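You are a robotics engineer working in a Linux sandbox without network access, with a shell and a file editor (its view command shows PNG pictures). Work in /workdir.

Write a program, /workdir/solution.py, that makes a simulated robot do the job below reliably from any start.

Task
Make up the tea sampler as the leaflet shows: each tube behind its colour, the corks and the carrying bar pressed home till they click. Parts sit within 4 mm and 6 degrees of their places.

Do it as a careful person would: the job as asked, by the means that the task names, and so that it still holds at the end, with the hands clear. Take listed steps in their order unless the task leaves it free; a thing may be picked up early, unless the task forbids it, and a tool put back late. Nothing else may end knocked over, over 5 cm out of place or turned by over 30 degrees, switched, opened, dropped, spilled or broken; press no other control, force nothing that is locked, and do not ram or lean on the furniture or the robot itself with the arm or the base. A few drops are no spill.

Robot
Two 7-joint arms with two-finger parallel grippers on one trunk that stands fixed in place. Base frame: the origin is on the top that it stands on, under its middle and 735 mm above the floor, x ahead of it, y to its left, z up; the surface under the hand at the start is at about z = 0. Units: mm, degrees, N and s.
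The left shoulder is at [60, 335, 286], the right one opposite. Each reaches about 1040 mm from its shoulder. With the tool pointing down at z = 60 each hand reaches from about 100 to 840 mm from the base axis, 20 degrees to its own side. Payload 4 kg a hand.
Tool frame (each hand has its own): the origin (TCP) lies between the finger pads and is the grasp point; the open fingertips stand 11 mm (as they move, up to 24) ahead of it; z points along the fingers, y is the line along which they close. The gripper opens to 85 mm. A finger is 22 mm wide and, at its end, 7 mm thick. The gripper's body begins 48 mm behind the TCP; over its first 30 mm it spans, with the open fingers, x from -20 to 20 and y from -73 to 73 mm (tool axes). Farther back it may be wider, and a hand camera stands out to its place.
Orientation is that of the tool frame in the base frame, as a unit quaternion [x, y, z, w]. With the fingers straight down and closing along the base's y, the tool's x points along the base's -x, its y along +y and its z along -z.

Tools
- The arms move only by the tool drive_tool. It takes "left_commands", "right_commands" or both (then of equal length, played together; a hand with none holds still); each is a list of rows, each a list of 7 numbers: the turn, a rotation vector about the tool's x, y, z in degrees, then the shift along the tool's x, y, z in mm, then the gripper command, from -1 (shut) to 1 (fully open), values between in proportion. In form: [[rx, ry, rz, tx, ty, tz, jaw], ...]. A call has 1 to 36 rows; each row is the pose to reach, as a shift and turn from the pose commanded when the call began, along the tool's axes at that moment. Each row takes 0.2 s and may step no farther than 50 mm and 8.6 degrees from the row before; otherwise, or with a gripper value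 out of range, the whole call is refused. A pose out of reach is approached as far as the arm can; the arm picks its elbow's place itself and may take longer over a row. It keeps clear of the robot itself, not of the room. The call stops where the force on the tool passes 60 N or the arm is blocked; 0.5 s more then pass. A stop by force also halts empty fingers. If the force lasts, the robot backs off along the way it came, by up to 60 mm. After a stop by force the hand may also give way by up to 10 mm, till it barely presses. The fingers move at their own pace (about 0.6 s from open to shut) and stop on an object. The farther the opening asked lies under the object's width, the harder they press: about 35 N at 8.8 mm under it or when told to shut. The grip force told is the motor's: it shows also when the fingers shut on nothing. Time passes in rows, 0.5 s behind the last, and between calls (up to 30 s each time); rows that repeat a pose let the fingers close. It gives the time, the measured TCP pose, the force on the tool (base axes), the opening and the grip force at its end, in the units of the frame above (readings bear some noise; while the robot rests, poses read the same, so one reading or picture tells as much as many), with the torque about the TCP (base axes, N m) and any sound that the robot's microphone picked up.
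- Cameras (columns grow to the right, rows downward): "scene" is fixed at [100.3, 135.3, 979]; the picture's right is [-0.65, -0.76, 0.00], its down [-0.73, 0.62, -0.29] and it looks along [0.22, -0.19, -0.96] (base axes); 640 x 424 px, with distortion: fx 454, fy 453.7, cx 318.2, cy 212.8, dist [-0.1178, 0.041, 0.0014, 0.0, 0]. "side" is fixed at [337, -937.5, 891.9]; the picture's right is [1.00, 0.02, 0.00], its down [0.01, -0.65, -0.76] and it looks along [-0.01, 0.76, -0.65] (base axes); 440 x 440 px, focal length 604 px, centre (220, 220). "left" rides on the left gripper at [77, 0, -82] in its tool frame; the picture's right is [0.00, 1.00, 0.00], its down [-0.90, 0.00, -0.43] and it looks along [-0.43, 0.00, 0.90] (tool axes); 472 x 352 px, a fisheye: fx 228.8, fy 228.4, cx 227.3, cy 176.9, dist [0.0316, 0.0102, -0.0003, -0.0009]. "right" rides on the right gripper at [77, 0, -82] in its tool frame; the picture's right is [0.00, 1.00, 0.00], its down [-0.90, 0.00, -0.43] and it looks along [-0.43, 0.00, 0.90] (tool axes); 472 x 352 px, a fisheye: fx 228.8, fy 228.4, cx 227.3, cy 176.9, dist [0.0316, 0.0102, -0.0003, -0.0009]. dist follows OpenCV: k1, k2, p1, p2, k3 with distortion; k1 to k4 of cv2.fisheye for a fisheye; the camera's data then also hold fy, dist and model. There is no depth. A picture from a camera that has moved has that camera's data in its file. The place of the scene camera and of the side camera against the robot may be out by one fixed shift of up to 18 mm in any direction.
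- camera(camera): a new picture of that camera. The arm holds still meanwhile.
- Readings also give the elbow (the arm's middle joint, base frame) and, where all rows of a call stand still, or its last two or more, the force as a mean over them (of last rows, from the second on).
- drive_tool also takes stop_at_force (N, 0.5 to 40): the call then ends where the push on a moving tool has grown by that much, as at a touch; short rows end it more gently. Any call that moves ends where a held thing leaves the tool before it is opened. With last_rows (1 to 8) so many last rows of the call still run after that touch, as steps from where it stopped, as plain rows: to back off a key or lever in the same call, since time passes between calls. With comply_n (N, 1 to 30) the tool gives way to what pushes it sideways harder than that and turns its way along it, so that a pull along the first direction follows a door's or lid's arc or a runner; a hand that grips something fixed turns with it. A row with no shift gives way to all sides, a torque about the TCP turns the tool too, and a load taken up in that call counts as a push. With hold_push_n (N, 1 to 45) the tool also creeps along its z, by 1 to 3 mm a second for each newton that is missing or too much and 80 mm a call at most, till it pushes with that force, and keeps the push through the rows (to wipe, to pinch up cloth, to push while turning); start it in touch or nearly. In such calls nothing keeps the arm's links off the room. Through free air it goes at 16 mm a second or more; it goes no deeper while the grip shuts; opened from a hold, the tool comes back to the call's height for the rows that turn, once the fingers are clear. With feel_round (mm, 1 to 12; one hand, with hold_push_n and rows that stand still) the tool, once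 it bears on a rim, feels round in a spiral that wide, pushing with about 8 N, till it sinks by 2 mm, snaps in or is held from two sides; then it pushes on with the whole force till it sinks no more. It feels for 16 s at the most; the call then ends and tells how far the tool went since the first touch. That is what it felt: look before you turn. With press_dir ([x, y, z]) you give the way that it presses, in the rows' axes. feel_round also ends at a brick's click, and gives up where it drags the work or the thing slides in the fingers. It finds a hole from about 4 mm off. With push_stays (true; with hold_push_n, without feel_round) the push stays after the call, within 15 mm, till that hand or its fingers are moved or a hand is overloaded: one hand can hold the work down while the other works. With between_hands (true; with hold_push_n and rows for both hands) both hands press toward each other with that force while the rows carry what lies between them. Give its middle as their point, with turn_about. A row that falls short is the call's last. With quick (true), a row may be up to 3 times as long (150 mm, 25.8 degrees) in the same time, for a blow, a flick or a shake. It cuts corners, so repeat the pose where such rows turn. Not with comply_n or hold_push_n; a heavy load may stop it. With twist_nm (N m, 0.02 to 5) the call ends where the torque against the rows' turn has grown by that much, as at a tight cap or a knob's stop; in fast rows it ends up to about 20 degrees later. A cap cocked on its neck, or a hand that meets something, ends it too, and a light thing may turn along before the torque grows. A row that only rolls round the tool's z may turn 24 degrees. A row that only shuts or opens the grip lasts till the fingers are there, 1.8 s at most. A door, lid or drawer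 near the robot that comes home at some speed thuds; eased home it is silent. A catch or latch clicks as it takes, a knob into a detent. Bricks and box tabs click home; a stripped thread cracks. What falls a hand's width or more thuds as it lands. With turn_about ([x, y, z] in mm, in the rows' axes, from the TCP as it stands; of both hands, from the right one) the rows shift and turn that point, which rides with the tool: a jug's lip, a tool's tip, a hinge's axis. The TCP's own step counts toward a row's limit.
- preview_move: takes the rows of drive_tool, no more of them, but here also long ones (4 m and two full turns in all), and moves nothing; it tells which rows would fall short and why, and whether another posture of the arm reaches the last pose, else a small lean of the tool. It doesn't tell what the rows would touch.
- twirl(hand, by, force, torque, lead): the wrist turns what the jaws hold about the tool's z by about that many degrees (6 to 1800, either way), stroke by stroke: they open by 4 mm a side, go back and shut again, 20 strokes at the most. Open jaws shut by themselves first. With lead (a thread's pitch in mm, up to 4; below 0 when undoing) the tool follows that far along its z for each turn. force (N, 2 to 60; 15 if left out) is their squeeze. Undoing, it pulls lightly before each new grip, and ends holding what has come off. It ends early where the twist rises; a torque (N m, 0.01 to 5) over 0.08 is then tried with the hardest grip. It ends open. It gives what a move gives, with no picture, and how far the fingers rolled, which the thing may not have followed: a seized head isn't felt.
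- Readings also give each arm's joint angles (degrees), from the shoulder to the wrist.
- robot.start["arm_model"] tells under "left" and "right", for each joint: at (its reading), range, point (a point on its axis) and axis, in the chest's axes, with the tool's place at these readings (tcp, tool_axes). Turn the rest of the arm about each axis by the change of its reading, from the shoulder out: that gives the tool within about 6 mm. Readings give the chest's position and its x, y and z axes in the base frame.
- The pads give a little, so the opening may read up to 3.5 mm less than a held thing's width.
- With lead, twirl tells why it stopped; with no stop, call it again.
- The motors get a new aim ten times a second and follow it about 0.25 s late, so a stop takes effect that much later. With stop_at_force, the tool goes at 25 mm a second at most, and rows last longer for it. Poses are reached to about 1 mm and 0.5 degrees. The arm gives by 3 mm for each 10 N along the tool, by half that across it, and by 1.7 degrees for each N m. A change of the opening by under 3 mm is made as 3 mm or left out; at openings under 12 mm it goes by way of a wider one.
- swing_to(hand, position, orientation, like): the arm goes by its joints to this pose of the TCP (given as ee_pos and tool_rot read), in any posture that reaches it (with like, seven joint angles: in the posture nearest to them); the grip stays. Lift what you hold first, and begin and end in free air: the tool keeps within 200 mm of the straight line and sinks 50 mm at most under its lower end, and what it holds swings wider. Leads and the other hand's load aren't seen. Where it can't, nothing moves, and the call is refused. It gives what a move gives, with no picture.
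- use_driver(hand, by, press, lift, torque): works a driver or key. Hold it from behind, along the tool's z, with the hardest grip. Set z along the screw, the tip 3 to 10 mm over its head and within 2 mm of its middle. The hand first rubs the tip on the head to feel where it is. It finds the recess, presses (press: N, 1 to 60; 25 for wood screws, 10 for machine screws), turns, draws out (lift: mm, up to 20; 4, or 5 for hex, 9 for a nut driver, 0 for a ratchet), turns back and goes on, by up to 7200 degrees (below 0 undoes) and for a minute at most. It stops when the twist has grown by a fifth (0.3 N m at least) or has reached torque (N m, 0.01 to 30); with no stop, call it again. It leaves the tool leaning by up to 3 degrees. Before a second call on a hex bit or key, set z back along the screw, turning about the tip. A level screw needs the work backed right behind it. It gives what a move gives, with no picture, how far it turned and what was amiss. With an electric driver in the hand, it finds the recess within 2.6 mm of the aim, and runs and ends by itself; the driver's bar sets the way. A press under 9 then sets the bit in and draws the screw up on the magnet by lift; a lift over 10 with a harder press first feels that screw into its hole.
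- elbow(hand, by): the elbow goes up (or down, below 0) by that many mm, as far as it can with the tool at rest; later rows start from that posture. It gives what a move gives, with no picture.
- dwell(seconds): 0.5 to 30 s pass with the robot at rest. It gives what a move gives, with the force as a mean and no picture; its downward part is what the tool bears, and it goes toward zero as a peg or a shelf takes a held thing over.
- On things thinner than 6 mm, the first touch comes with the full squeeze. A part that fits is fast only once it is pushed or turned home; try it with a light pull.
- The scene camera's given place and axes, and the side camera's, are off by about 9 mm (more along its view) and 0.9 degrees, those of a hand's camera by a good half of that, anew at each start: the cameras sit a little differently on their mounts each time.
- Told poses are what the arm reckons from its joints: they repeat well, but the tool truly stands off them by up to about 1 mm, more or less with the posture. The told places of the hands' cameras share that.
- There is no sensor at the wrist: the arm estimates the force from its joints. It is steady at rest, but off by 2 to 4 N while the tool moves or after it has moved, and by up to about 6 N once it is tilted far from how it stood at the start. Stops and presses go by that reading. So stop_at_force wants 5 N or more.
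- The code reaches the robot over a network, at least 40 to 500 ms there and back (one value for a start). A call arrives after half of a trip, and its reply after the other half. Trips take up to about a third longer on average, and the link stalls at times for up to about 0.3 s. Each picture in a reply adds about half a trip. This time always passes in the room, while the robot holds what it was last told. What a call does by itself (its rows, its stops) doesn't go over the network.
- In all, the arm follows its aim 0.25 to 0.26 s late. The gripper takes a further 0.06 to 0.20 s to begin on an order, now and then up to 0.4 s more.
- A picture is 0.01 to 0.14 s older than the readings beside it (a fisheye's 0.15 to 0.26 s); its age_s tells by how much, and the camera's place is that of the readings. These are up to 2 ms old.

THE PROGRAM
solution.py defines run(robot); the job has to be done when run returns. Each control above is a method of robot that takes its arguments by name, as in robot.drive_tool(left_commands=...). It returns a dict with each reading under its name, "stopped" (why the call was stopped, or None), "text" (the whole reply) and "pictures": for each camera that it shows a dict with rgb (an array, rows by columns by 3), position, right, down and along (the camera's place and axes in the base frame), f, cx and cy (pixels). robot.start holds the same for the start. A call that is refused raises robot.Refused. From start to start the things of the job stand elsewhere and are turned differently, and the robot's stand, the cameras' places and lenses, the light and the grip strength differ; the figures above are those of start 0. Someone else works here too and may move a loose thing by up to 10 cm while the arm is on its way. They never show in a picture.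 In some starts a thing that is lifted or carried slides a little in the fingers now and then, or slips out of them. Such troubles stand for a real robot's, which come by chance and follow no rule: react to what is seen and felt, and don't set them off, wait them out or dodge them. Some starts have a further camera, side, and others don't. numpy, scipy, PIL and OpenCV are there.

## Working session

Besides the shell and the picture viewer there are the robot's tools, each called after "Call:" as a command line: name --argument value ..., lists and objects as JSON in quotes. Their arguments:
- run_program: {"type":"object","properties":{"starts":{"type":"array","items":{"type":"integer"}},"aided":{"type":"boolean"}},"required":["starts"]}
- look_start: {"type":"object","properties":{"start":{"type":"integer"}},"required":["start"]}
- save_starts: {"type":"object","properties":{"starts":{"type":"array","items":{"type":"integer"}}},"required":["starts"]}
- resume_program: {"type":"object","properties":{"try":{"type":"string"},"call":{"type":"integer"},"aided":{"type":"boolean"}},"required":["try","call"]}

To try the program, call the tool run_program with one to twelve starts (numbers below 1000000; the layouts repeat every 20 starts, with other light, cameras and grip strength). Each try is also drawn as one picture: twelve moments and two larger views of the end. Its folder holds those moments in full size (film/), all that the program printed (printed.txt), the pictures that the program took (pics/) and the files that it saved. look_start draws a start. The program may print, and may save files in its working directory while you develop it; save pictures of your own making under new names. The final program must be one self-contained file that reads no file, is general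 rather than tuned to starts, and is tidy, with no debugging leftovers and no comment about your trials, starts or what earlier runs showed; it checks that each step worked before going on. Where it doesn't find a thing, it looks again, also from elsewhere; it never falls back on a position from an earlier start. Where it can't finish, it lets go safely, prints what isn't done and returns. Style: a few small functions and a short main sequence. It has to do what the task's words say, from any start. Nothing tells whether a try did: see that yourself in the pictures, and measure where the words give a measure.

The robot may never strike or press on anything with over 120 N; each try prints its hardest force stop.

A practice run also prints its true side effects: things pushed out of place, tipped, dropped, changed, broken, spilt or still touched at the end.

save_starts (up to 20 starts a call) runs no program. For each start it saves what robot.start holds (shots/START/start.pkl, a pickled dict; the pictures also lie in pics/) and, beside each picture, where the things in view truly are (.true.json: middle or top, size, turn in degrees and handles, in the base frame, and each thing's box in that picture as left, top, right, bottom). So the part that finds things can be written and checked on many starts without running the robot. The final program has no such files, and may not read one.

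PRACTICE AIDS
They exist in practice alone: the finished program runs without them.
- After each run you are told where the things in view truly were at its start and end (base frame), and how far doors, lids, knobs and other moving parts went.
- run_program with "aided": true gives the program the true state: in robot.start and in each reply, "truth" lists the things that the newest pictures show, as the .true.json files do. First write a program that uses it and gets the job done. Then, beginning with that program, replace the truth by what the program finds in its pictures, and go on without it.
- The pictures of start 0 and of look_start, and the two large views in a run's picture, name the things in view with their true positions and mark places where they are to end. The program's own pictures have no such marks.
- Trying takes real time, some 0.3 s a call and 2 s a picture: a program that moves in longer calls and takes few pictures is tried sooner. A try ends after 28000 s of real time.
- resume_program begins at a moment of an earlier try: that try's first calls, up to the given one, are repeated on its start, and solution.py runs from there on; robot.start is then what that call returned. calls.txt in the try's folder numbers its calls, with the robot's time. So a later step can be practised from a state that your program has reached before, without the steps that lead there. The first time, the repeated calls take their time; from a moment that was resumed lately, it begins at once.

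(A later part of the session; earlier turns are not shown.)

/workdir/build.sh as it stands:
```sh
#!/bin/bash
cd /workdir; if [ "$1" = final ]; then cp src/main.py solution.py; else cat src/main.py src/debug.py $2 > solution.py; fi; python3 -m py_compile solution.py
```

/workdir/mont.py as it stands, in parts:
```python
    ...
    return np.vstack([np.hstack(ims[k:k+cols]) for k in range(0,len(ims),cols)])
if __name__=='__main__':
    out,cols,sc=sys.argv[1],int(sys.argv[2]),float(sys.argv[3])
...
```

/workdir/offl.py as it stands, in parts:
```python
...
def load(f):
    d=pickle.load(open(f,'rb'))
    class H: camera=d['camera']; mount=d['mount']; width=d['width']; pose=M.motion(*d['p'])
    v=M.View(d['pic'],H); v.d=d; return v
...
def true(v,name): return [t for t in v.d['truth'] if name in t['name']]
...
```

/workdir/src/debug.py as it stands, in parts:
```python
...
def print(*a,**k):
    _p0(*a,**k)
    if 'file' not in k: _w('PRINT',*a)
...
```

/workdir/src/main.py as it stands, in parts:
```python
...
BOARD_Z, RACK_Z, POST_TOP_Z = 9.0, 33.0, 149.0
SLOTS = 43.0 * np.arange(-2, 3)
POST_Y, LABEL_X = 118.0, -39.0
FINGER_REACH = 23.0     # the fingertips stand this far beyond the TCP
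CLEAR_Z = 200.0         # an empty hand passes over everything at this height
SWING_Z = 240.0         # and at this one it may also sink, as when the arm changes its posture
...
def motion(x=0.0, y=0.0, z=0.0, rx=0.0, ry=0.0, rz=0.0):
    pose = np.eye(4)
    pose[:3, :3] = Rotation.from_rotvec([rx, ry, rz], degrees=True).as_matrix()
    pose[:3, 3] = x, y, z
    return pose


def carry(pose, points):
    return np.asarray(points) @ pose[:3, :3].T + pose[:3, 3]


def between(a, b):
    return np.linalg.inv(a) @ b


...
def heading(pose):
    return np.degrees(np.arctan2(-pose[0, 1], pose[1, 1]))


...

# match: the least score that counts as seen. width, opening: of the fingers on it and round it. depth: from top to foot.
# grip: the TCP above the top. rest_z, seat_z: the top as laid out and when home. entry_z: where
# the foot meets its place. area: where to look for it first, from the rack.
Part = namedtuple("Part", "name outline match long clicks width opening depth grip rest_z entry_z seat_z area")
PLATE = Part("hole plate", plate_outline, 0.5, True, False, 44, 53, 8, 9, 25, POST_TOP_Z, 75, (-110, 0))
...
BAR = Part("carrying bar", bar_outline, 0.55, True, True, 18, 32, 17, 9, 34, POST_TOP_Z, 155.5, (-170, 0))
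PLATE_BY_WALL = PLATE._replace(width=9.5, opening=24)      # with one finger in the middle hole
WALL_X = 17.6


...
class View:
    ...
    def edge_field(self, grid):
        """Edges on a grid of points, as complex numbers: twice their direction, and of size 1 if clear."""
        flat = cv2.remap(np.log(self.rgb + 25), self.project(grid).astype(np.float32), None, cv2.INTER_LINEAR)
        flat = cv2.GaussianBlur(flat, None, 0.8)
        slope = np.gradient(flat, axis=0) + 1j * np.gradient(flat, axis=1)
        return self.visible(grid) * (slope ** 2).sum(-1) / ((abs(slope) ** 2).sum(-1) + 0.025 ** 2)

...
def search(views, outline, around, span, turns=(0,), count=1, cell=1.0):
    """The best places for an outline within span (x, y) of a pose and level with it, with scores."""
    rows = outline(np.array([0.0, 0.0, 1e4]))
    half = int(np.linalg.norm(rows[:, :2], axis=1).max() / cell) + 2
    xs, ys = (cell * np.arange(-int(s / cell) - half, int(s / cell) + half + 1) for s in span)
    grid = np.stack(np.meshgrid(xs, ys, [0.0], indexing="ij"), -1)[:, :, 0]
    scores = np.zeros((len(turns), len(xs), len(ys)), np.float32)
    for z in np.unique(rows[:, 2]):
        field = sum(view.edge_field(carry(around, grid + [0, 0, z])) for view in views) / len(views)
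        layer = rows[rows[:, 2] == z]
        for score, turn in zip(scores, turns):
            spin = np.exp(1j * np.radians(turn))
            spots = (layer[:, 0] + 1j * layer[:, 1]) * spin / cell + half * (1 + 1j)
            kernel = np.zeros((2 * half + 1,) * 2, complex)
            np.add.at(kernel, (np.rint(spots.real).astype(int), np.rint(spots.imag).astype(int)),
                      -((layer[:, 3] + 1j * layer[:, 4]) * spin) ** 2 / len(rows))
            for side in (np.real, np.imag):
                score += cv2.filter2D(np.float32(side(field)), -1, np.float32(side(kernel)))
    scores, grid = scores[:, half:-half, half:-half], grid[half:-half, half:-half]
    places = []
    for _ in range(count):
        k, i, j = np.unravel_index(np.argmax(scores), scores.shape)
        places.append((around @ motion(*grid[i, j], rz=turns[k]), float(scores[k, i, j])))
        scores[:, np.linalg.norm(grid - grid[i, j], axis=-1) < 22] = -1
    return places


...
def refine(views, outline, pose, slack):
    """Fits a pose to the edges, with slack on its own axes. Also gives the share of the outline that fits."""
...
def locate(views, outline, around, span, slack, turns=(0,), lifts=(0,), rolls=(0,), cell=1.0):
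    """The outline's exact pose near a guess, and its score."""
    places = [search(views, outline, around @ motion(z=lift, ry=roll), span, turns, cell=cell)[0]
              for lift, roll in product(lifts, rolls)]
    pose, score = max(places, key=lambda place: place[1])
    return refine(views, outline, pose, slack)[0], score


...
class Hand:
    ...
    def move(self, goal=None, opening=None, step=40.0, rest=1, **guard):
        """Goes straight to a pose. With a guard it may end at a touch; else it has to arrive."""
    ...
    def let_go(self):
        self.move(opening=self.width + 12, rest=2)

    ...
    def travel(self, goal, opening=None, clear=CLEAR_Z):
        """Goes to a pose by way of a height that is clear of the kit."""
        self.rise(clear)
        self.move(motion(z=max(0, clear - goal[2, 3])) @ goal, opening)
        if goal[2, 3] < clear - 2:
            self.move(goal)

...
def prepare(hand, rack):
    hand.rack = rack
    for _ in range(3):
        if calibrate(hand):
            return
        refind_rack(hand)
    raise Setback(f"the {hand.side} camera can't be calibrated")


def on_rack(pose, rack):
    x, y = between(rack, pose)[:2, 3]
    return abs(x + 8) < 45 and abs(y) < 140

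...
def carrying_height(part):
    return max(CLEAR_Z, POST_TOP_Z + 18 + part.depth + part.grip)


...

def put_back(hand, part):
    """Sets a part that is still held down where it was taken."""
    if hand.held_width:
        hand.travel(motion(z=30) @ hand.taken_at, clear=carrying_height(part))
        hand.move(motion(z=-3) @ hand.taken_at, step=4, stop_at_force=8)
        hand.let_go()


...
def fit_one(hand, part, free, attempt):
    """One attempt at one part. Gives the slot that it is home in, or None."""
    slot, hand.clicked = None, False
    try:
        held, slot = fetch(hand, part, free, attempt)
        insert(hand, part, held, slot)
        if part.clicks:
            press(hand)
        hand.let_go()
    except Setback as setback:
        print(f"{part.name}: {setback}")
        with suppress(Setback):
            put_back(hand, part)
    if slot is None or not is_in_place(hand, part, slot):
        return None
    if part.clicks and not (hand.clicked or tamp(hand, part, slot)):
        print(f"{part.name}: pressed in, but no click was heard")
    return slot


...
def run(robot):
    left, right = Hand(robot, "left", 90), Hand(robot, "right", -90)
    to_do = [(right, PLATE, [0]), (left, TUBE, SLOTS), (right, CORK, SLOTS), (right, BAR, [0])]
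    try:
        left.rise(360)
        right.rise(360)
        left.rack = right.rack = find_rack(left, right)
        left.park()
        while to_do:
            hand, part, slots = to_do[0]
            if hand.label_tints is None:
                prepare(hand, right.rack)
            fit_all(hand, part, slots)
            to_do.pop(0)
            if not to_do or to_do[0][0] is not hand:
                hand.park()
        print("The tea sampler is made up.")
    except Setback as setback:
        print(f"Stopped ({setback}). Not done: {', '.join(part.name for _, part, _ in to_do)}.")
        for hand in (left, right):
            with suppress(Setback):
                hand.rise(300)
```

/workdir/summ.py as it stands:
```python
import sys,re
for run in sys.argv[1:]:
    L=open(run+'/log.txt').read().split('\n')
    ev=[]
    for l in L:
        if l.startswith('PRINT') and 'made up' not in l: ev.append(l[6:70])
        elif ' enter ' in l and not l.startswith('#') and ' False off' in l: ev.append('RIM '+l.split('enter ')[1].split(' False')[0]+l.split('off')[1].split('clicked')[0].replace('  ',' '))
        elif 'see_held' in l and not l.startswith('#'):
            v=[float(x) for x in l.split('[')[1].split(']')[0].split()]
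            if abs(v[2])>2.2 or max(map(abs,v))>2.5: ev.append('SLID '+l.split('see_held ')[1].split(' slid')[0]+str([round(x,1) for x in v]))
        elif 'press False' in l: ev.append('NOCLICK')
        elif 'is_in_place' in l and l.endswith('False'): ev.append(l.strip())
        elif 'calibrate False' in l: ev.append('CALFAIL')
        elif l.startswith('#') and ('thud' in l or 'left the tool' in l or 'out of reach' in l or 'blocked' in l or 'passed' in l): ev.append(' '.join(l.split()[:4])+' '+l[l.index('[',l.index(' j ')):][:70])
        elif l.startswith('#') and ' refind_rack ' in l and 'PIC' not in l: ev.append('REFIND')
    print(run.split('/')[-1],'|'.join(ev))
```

View /workdir/v/a.png

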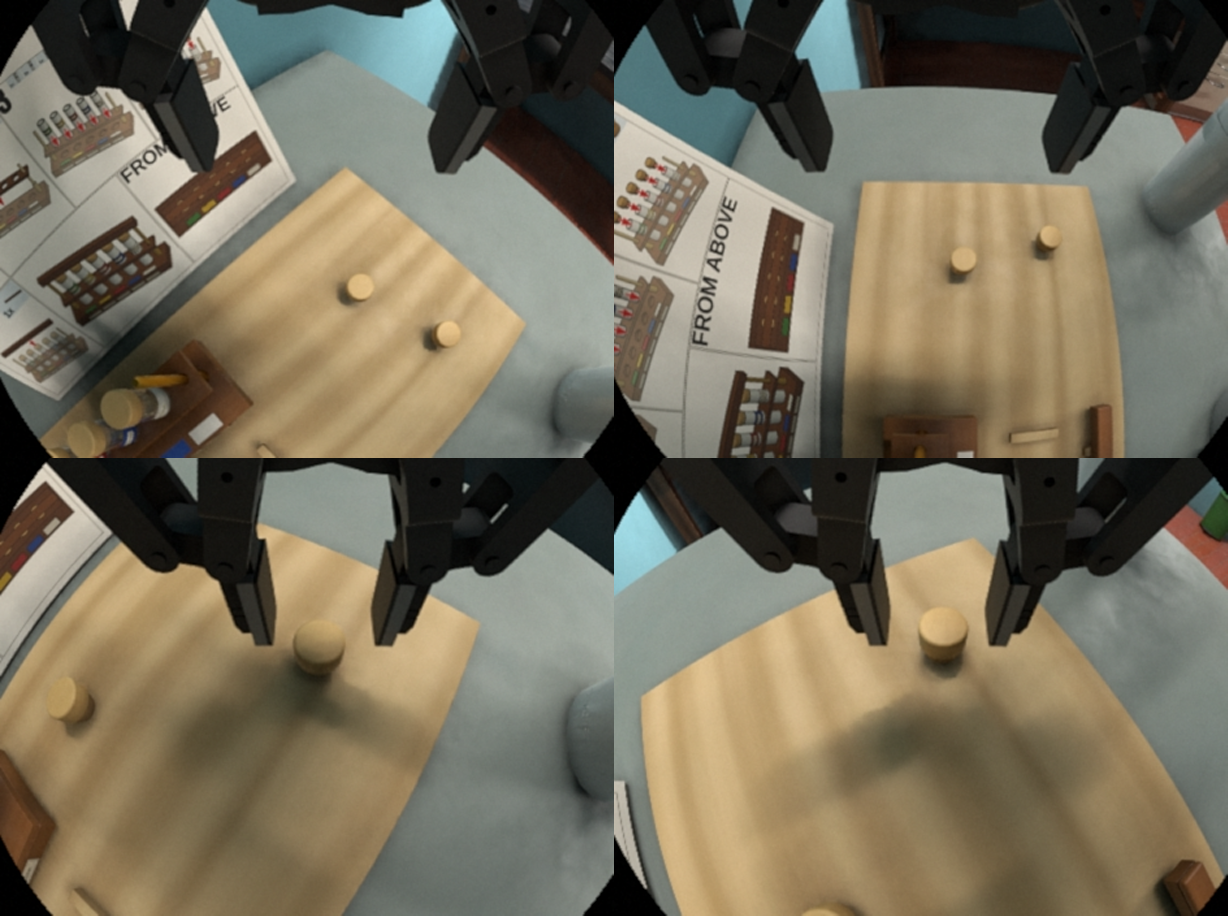

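```bash
cd /workdir && cat offl.py; cat > corkstat.py <<'EOF'
import sys,re,numpy as np
for run in sys.argv[1:]:
    L=open(run+'/log.txt').read().split('\n'); out=[]
    for a,b in zip(L,L[1:]):
        if 'PIC' in a and 'inspect' in a and 'locate cork' in b and 'TRUE' in b:
            s=float(re.search(r'score (\S+)',b)[1]); d=[float(x) for x in b.split('TRUE')[1].split('[')[1].split(']')[0].split()]
            out.append(f"{s:.2f}"+('' if np.hypot(d[0],d[1])<2.5 else f'(X{np.hypot(d[0],d[1]):.0f})'))
    print(run[5:],' '.join(out))
EOF
python3 corkstat.py runs/019* runs/020* runs/022*
```

```text
import pickle,glob,numpy as np,importlib.util,sys
spec=importlib.util.spec_from_file_location('m','/workdir/src/main.py'); M=importlib.util.module_from_spec(spec); spec.loader.exec_module(M)
np.set_printoptions(precision=2,suppress=True,linewidth=200)
def load(f):
    d=pickle.load(open(f,'rb'))
    class H: camera=d['camera']; mount=d['mount']; width=d['width']; pose=M.motion(*d['p'])
    v=M.View(d['pic'],H); v.d=d; return v
def six(p): return np.r_[p[:3,3],M.Rotation.from_matrix(p[:3,:3]).as_rotvec(degrees=True)]
def true(v,name): return [t for t in v.d['truth'] if name in t['name']]
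def pairs(run,tag):
    fs=sorted(glob.glob(f'{run}/*_r_{tag}.pkl')); n=lambda f:int(f.split('/')[-1][:3])
    return [(a,b) for a,b in zip(fs,fs[1:]) if n(b)==n(a)+1]
019_start16 0.45 0.77 0.56 0.67 0.73
019_start17 
019_start2 0.78 0.62 0.58 0.60 0.30(X51) 0.15(X65) 0.21(X117) 0.71
019_start4 0.46 0.74 0.67 0.66 0.63
019_start6 0.78 0.68 0.54 0.68 0.71
019_start9 0.72 0.63 0.66 0.69 0.79
020_start12 0.33(X47) 0.47 0.69 0.70 0.42 0.68 0.41 0.22(X117) 0.67
020_start13 0.53 0.68 0.66 0.63 0.52 0.59
020_start14 0.41 0.43 0.49 0.71 0.67(X3) 0.70
020_start15 0.68 0.70 0.64 0.71 0.71 0.68
020_start18 0.59 0.53 0.61 0.57 0.74
020_start19 0.59 0.83 0.61 0.09(X52) 0.63 0.63
020_start21 0.93 0.62 0.59 0.64 0.72
020_start23 0.50 0.83 0.68 0.64 0.63
020_start25 0.94 0.75 0.55 0.73 0.41 0.46
020_start28 
020_start37 0.66 0.73 0.54 0.56 0.75
020_start7 0.55 0.64 0.72 0.64 0.71
022_start28 0.67 0.60 0.65 0.61 0.69
022_start29 0.61 0.64 0.64 0.65 0.65
022_start30 0.63 0.68 0.52 0.67 0.71
022_start31 0.62 0.80 0.68 0.63 0.61
022_start36 
022_start49 0.80 0.08(X53) 0.64 0.75 0.73 0.67
022_start50 0.75 0.61 0.49 0.68 0.57
022_start56 0.77 0.67 0.69 0.53 0.68
022_start57 0.77 0.64 0.65 0.66 0.84
022_start65 0.64 0.69 0.67 0.20(X55) 0.37 0.49(X20) 0.67 0.40 0.46(X18) 0.70
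022_start68 0.53 0.66 0.58 0.52 0.63
022_start77 0.69 0.55 0.58 0.57 0.79
```

```bash
cd /workdir && cat > corkexp.py <<'EOF'
from offl import *
import re
from multiprocessing import Pool
fs=[]
for run in sorted(glob.glob('runs/019*')+glob.glob('runs/020*')+glob.glob('runs/022*')):
    L=open(run+'/log.txt').read().split('\n')
    for a,b in zip(L,L[1:]):
        if 'PIC' in a and 'inspect' in a and 'locate cork' in b: fs.append(run+'/'+a.split()[-1]+'.pkl')
def prof(f):
    v=load(f); c=min(true(v,'cork'),key=lambda t:np.linalg.norm(np.array(t['centre'][:2])-v.hand[:2,3]))
    if np.linalg.norm(np.array(c['centre'][:2])-v.hand[:2,3])>22: return None
    p,s=M.locate([v],M.cork_outline,M.motion(*c['centre'][:2],35),(2,2),[3,3,0,0,0,0])
    eye=M.between(p,v.pose)[:2,3]; a0=np.arctan2(eye[1],eye[0])
    R=np.arange(8,16.1,0.5); Z=np.array([0,-1,-2,-4,-8,-10,-12,-13,-14,-15,-16,-20,-24,-25,-26])
    out=np.zeros((len(Z),len(R)))
    xs=np.arange(-25,25.1,1.0); grid=np.stack(np.meshgrid(xs,xs,[0.0],indexing='ij'),-1)[:,:,0]
    for i,z in enumerate(Z):
        F=v.edge_field(M.carry(p,grid+[0,0,z]))
        for j,r in enumerate(R):
            a=a0+np.radians(np.arange(-70,71,10))
            k=np.rint(r*np.cos(a)+25).astype(int),np.rint(r*np.sin(a)+25).astype(int)
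            out[i,j]=np.mean((F[k]*np.exp(-2j*a)).real)
    return out
if __name__=='__main__':
    with Pool(4) as P: r=[x for x in P.map(prof,fs) if x is not None]
    print(len(fs),len(r)); np.set_printoptions(linewidth=200,precision=2)
    print('    ',np.arange(8,16.1,0.5))
    for z,row in zip([0,-1,-2,-4,-8,-10,-12,-13,-14,-15,-16,-20,-24,-25,-26],np.mean(r,0)): print(f'{z:4d}',' '.join(f'{x:5.2f}' for x in row))
EOF
nproc; time python3 corkexp.py
```

```text
2
153 141
     [ 8.   8.5  9.   9.5 10.  10.5 11.  11.5 12.  12.5 13.  13.5 14.  14.5 15.  15.5 16. ]
   0  0.06  0.05  0.05  0.08  0.24  0.42  0.68  0.78  0.81  0.76  0.71  0.66  0.60  0.52  0.38  0.23  0.06
  -1  0.05  0.04  0.08  0.14  0.41  0.60  0.78  0.82  0.82  0.75  0.68  0.63  0.54  0.43  0.27  0.16  0.04
  -2  0.05  0.05  0.18  0.28  0.57  0.72  0.83  0.84  0.82  0.73  0.63  0.56  0.45  0.32  0.19  0.14  0.06
  -4  0.14  0.22  0.48  0.59  0.76  0.83  0.87  0.84  0.78  0.62  0.44  0.30  0.20  0.21  0.20  0.17  0.13
  -8  0.58  0.66  0.76  0.79  0.82  0.81  0.73  0.53  0.24  0.07  0.08  0.24  0.31  0.36  0.36  0.27  0.14
 -10  0.68  0.72  0.76  0.77  0.73  0.64  0.40  0.12 -0.01  0.11  0.25  0.38  0.44  0.42  0.35  0.21  0.05
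 -12  0.69  0.70  0.68  0.64  0.45  0.26  0.04 -0.00  0.11  0.31  0.41  0.49  0.48  0.39  0.27  0.11 -0.01
 -13  0.67  0.67  0.58  0.50  0.26  0.08 -0.02  0.05  0.21  0.40  0.48  0.51  0.47  0.36  0.21  0.08  0.00
 -14  0.62  0.59  0.43  0.32  0.07 -0.02 -0.00  0.15  0.33  0.47  0.51  0.51  0.44  0.30  0.16  0.08  0.03
 -15  0.55  0.48  0.26  0.15 -0.02 -0.03  0.08  0.27  0.42  0.51  0.53  0.48  0.38  0.25  0.14  0.09  0.06
 -16  0.43  0.32  0.09  0.02 -0.03  0.02  0.20  0.39  0.49  0.53  0.51  0.43  0.32  0.22  0.15  0.11  0.09
 -20 -0.10 -0.09  0.03  0.12  0.33  0.46  0.54  0.55  0.49  0.39  0.31  0.30  0.28  0.26  0.25  0.24  0.25
 -24  0.13  0.26  0.44  0.50  0.53  0.51  0.44  0.36  0.32  0.35  0.37  0.38  0.40  0.38  0.38  0.36  0.34
 -25  0.24  0.37  0.50  0.52  0.51  0.47  0.38  0.33  0.32  0.37  0.40  0.41  0.43  0.40  0.39  0.38  0.35
 -26  0.35  0.45  0.52  0.52  0.47  0.42  0.35  0.34  0.35  0.40  0.44  0.44  0.45  0.42  0.41  0.39  0.35
real	0m3.775s
user	0m5.064s
sys	0m2.090s
```

```bash
cd /workdir && cat > corkexp2.py <<'EOF'
from offl import *
from corkexp import fs
from multiprocessing import Pool
ring=M.ring
def facing(rows,eye,lo=0.0):
    e=eye[:2]/ (np.linalg.norm(eye[:2])+1e-9); r=rows[:,:2]/np.linalg.norm(rows[:,:2],axis=1,keepdims=True)
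    return (r@e>lo)&(np.linalg.norm(eye[:2])>14)
def v0(eye): return ring(0,-1,12.9,36)
def v1(eye):
    a=ring(0,-1,12.9,36); b=ring(0,-1,11.8,36); f=facing(a,eye,0.3)
    return np.vstack([a[~f],b[f]])
def v2(eye):
    a=ring(0,-1,12.9,36); b=ring(0,-1,11.8,36); c=ring(0,-14.5,13.2,36); f=facing(a,eye,0.3)
    return np.vstack([a[~f],b[f],c[f]])
def v3(eye):
    a=ring(0,-1,12.9,36); c=ring(0,-14.5,13.2,36); f=facing(a,eye,0.3)
    return np.vstack([a,c[f]])
def v4(eye): return ring(0,-1,12.4,36)
def v5(eye):
    a=ring(0,-1,12.4,36); c=ring(0,-14.5,13.2,36); f=facing(a,eye,0.3)
    return np.vstack([a,c[f]])
V=[v0,v1,v2,v3,v4,v5]
def one(f):
    v=load(f); c=min(true(v,'cork'),key=lambda t:np.linalg.norm(np.array(t['centre'][:2])-v.hand[:2,3]))
    if np.linalg.norm(np.array(c['centre'][:2])-v.hand[:2,3])>22: return None
    T=M.motion(*c['centre'][:2],35,rz=M.heading(v.hand)); eye=M.between(T,v.pose)[:3,3]
    out=[]
    for o in V:
        fixed=lambda e:o(eye)
        p,s=M.search([v],fixed,T,(3,3))[0]
        p=M.refine([v],o,p,[5,5,0,0,0,0])[0]
        false=max(M.search([v],fixed,T@M.motion(x,y),(3,3))[0][1] for x,y in [(-12,0),(-19,0),(-26,0),(12,0),(0,12),(0,-12),(-15,7),(-15,-7)])
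        out.append([s,false,*M.between(T,p)[:2,3]])
    return f,out
if __name__=='__main__':
    with Pool(2) as P: r=[x for x in P.map(one,fs) if x is not None]
    runs=np.array([x[0].split('/')[1] for x in r]); A=np.array([x[1] for x in r])
    for k,o in enumerate(V):
        a=A[:,k]; res=np.vstack([a[runs==u,2:]-a[runs==u,2:].mean(0) for u in set(runs)])
        print(o.__name__,'true',np.percentile(a[:,0],[0,2,10,50]),'false',np.percentile(a[:,1],[50,90,98,100]),'err mean',a[:,2:].mean(0),'sd',a[:,2:].std(0),'within',res.std(0),'max',abs(a[:,2:]).max(0))
EOF
time python3 corkexp2.py
```

```text
v0 true [0.36 0.4  0.51 0.65] false [0.39 0.47 0.55 0.58] err mean [0.34 0.08] sd [0.62 0.68] within [0.29 0.35] max [2.39 2.04]
v1 true [0.42 0.43 0.53 0.69] false [0.41 0.5  0.57 0.61] err mean [-0.32  0.25] sd [0.75 0.73] within [0.46 0.42] max [2.22 2.35]
v2 true [0.35 0.44 0.54 0.64] false [0.4  0.48 0.57 0.6 ] err mean [-0.11  0.28] sd [0.71 0.69] within [0.4  0.36] max [2.18 2.21]
v3 true [0.35 0.43 0.5  0.61] false [0.39 0.48 0.56 0.59] err mean [0.27 0.2 ] sd [0.72 0.64] within [0.55 0.3 ] max [4.37 2.09]
v4 true [0.36 0.4  0.52 0.66] false [0.4  0.49 0.55 0.59] err mean [ 0.25 -0.  ] sd [0.67 0.8 ] within [0.41 0.47] max [2.12 2.55]
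v5 true [0.31 0.42 0.5  0.61] false [0.39 0.48 0.54 0.59] err mean [0.08 0.15] sd [0.74 0.66] within [0.57 0.28] max [4.6  2.13]
real	0m20.339s
user	0m28.344s
sys	0m10.528s
```

```bash
cd /workdir && cp src/main.py src/main_v2.py && python3 - <<'EOF'
s=open('src/main.py').read()
def rep(a,b):
    global s
    assert s.count(a)==1,a
    s=s.replace(a,b)
rep("axis=-1) < 22] = -1","axis=-1) < 26] = -1")
rep('''# match: the least score that counts as seen. width, opening: of the fingers on it and round it. depth: from top to foot.
# grip: the TCP above the top. rest_z, seat_z: the top as laid out and when home. entry_z: where
# the foot meets its place. area: where to look for it first, from the rack.
''','''# match: the least score that counts as seen. width, opening: of the fingers on it and round it.
# depth: from top to foot. grip: the TCP above the top. rest_z, seat_z: the top as laid out and
# when home. entry_z: where the foot meets its place. area: where to look, in the rack's frame.
''')
rep('''PLATE_BY_WALL = PLATE._replace(width=9.5, opening=24)      # with one finger in the middle hole
WALL_X = 17.6
''','''PLATE_BY_WALL = PLATE._replace(width=9.5, opening=24)      # held with one finger in the middle hole
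''')
rep('''POST_Y, LABEL_X = 118.0, -39.0
''','''POST_Y, LABEL_X = 118.0, -39.0
WALL_X = 17.6           # the middle of the plate's wall beside a hole
''')
rep('''    if hand.held_width:
        hand.travel(motion(z=30) @ hand.taken_at, clear=carrying_height(part))
        hand.move(motion(z=-3) @ hand.taken_at, step=4, stop_at_force=8)
        hand.let_go()
''','''    for _ in range(3):
        with suppress(Setback):
            if hand.held_width:
                hand.travel(motion(z=30) @ hand.taken_at, clear=carrying_height(part))
                hand.move(motion(z=-3) @ hand.taken_at, step=4, stop_at_force=8)
                hand.let_go()
    if hand.held_width:
        hand.move(motion(z=BOARD_Z - hand.aim[2, 3]) @ hand.aim, step=8, stop_at_force=8)
        hand.let_go()
''')
rep('''    """Sets a part that is still held down where it was taken."""''','''    """Sets a part that is still held down where it was taken, or else on what lies under it."""''')
rep('''        with suppress(Setback):
            put_back(hand, part)
''','''        put_back(hand, part)
''')
rep('''        print(f"{part.name}: pressed in, but no click was heard")''','''        print(f"Not sure: a {part.name} is in its place and was pressed, but didn't click.")''')
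rep('''print("The tea sampler is made up.")''','''print("All parts are in their places.")''')
open('src/main.py','w').write(s)
EOF
sed -i "s/'made up' not in l/'made up' not in l and 'All parts' not in l/" summ.py; ./build.sh dev; cat res.py | head -30
```

```text
def _resume(robot,folder,pkl):
    st=_pk.load(open(folder+'/start.pkl','rb')); d=_pk.load(open(folder+'/'+pkl,'rb'))
    now=robot.start
    class R:
        Refused=robot.Refused; start=st
        def __getattr__(s,k): return getattr(robot,k)
    r=R(); hands=Hand(r,'left',90),Hand(r,'right',-90)
    for h in hands:
        h.reply=now; h.aim=h.pose; h.adrift=False; h.rack=d['rack']; h.posture=h.joints
    h=hands[0 if '_l_' in pkl else 1]; h.mount[:]=d['mount']; h.label_tints=d['tints']; h.opening=h.width
    if now[h.side+'_gripper_force']>10 and h.width>5: h.opening=0; h.held_width=h.width
    return hands
```

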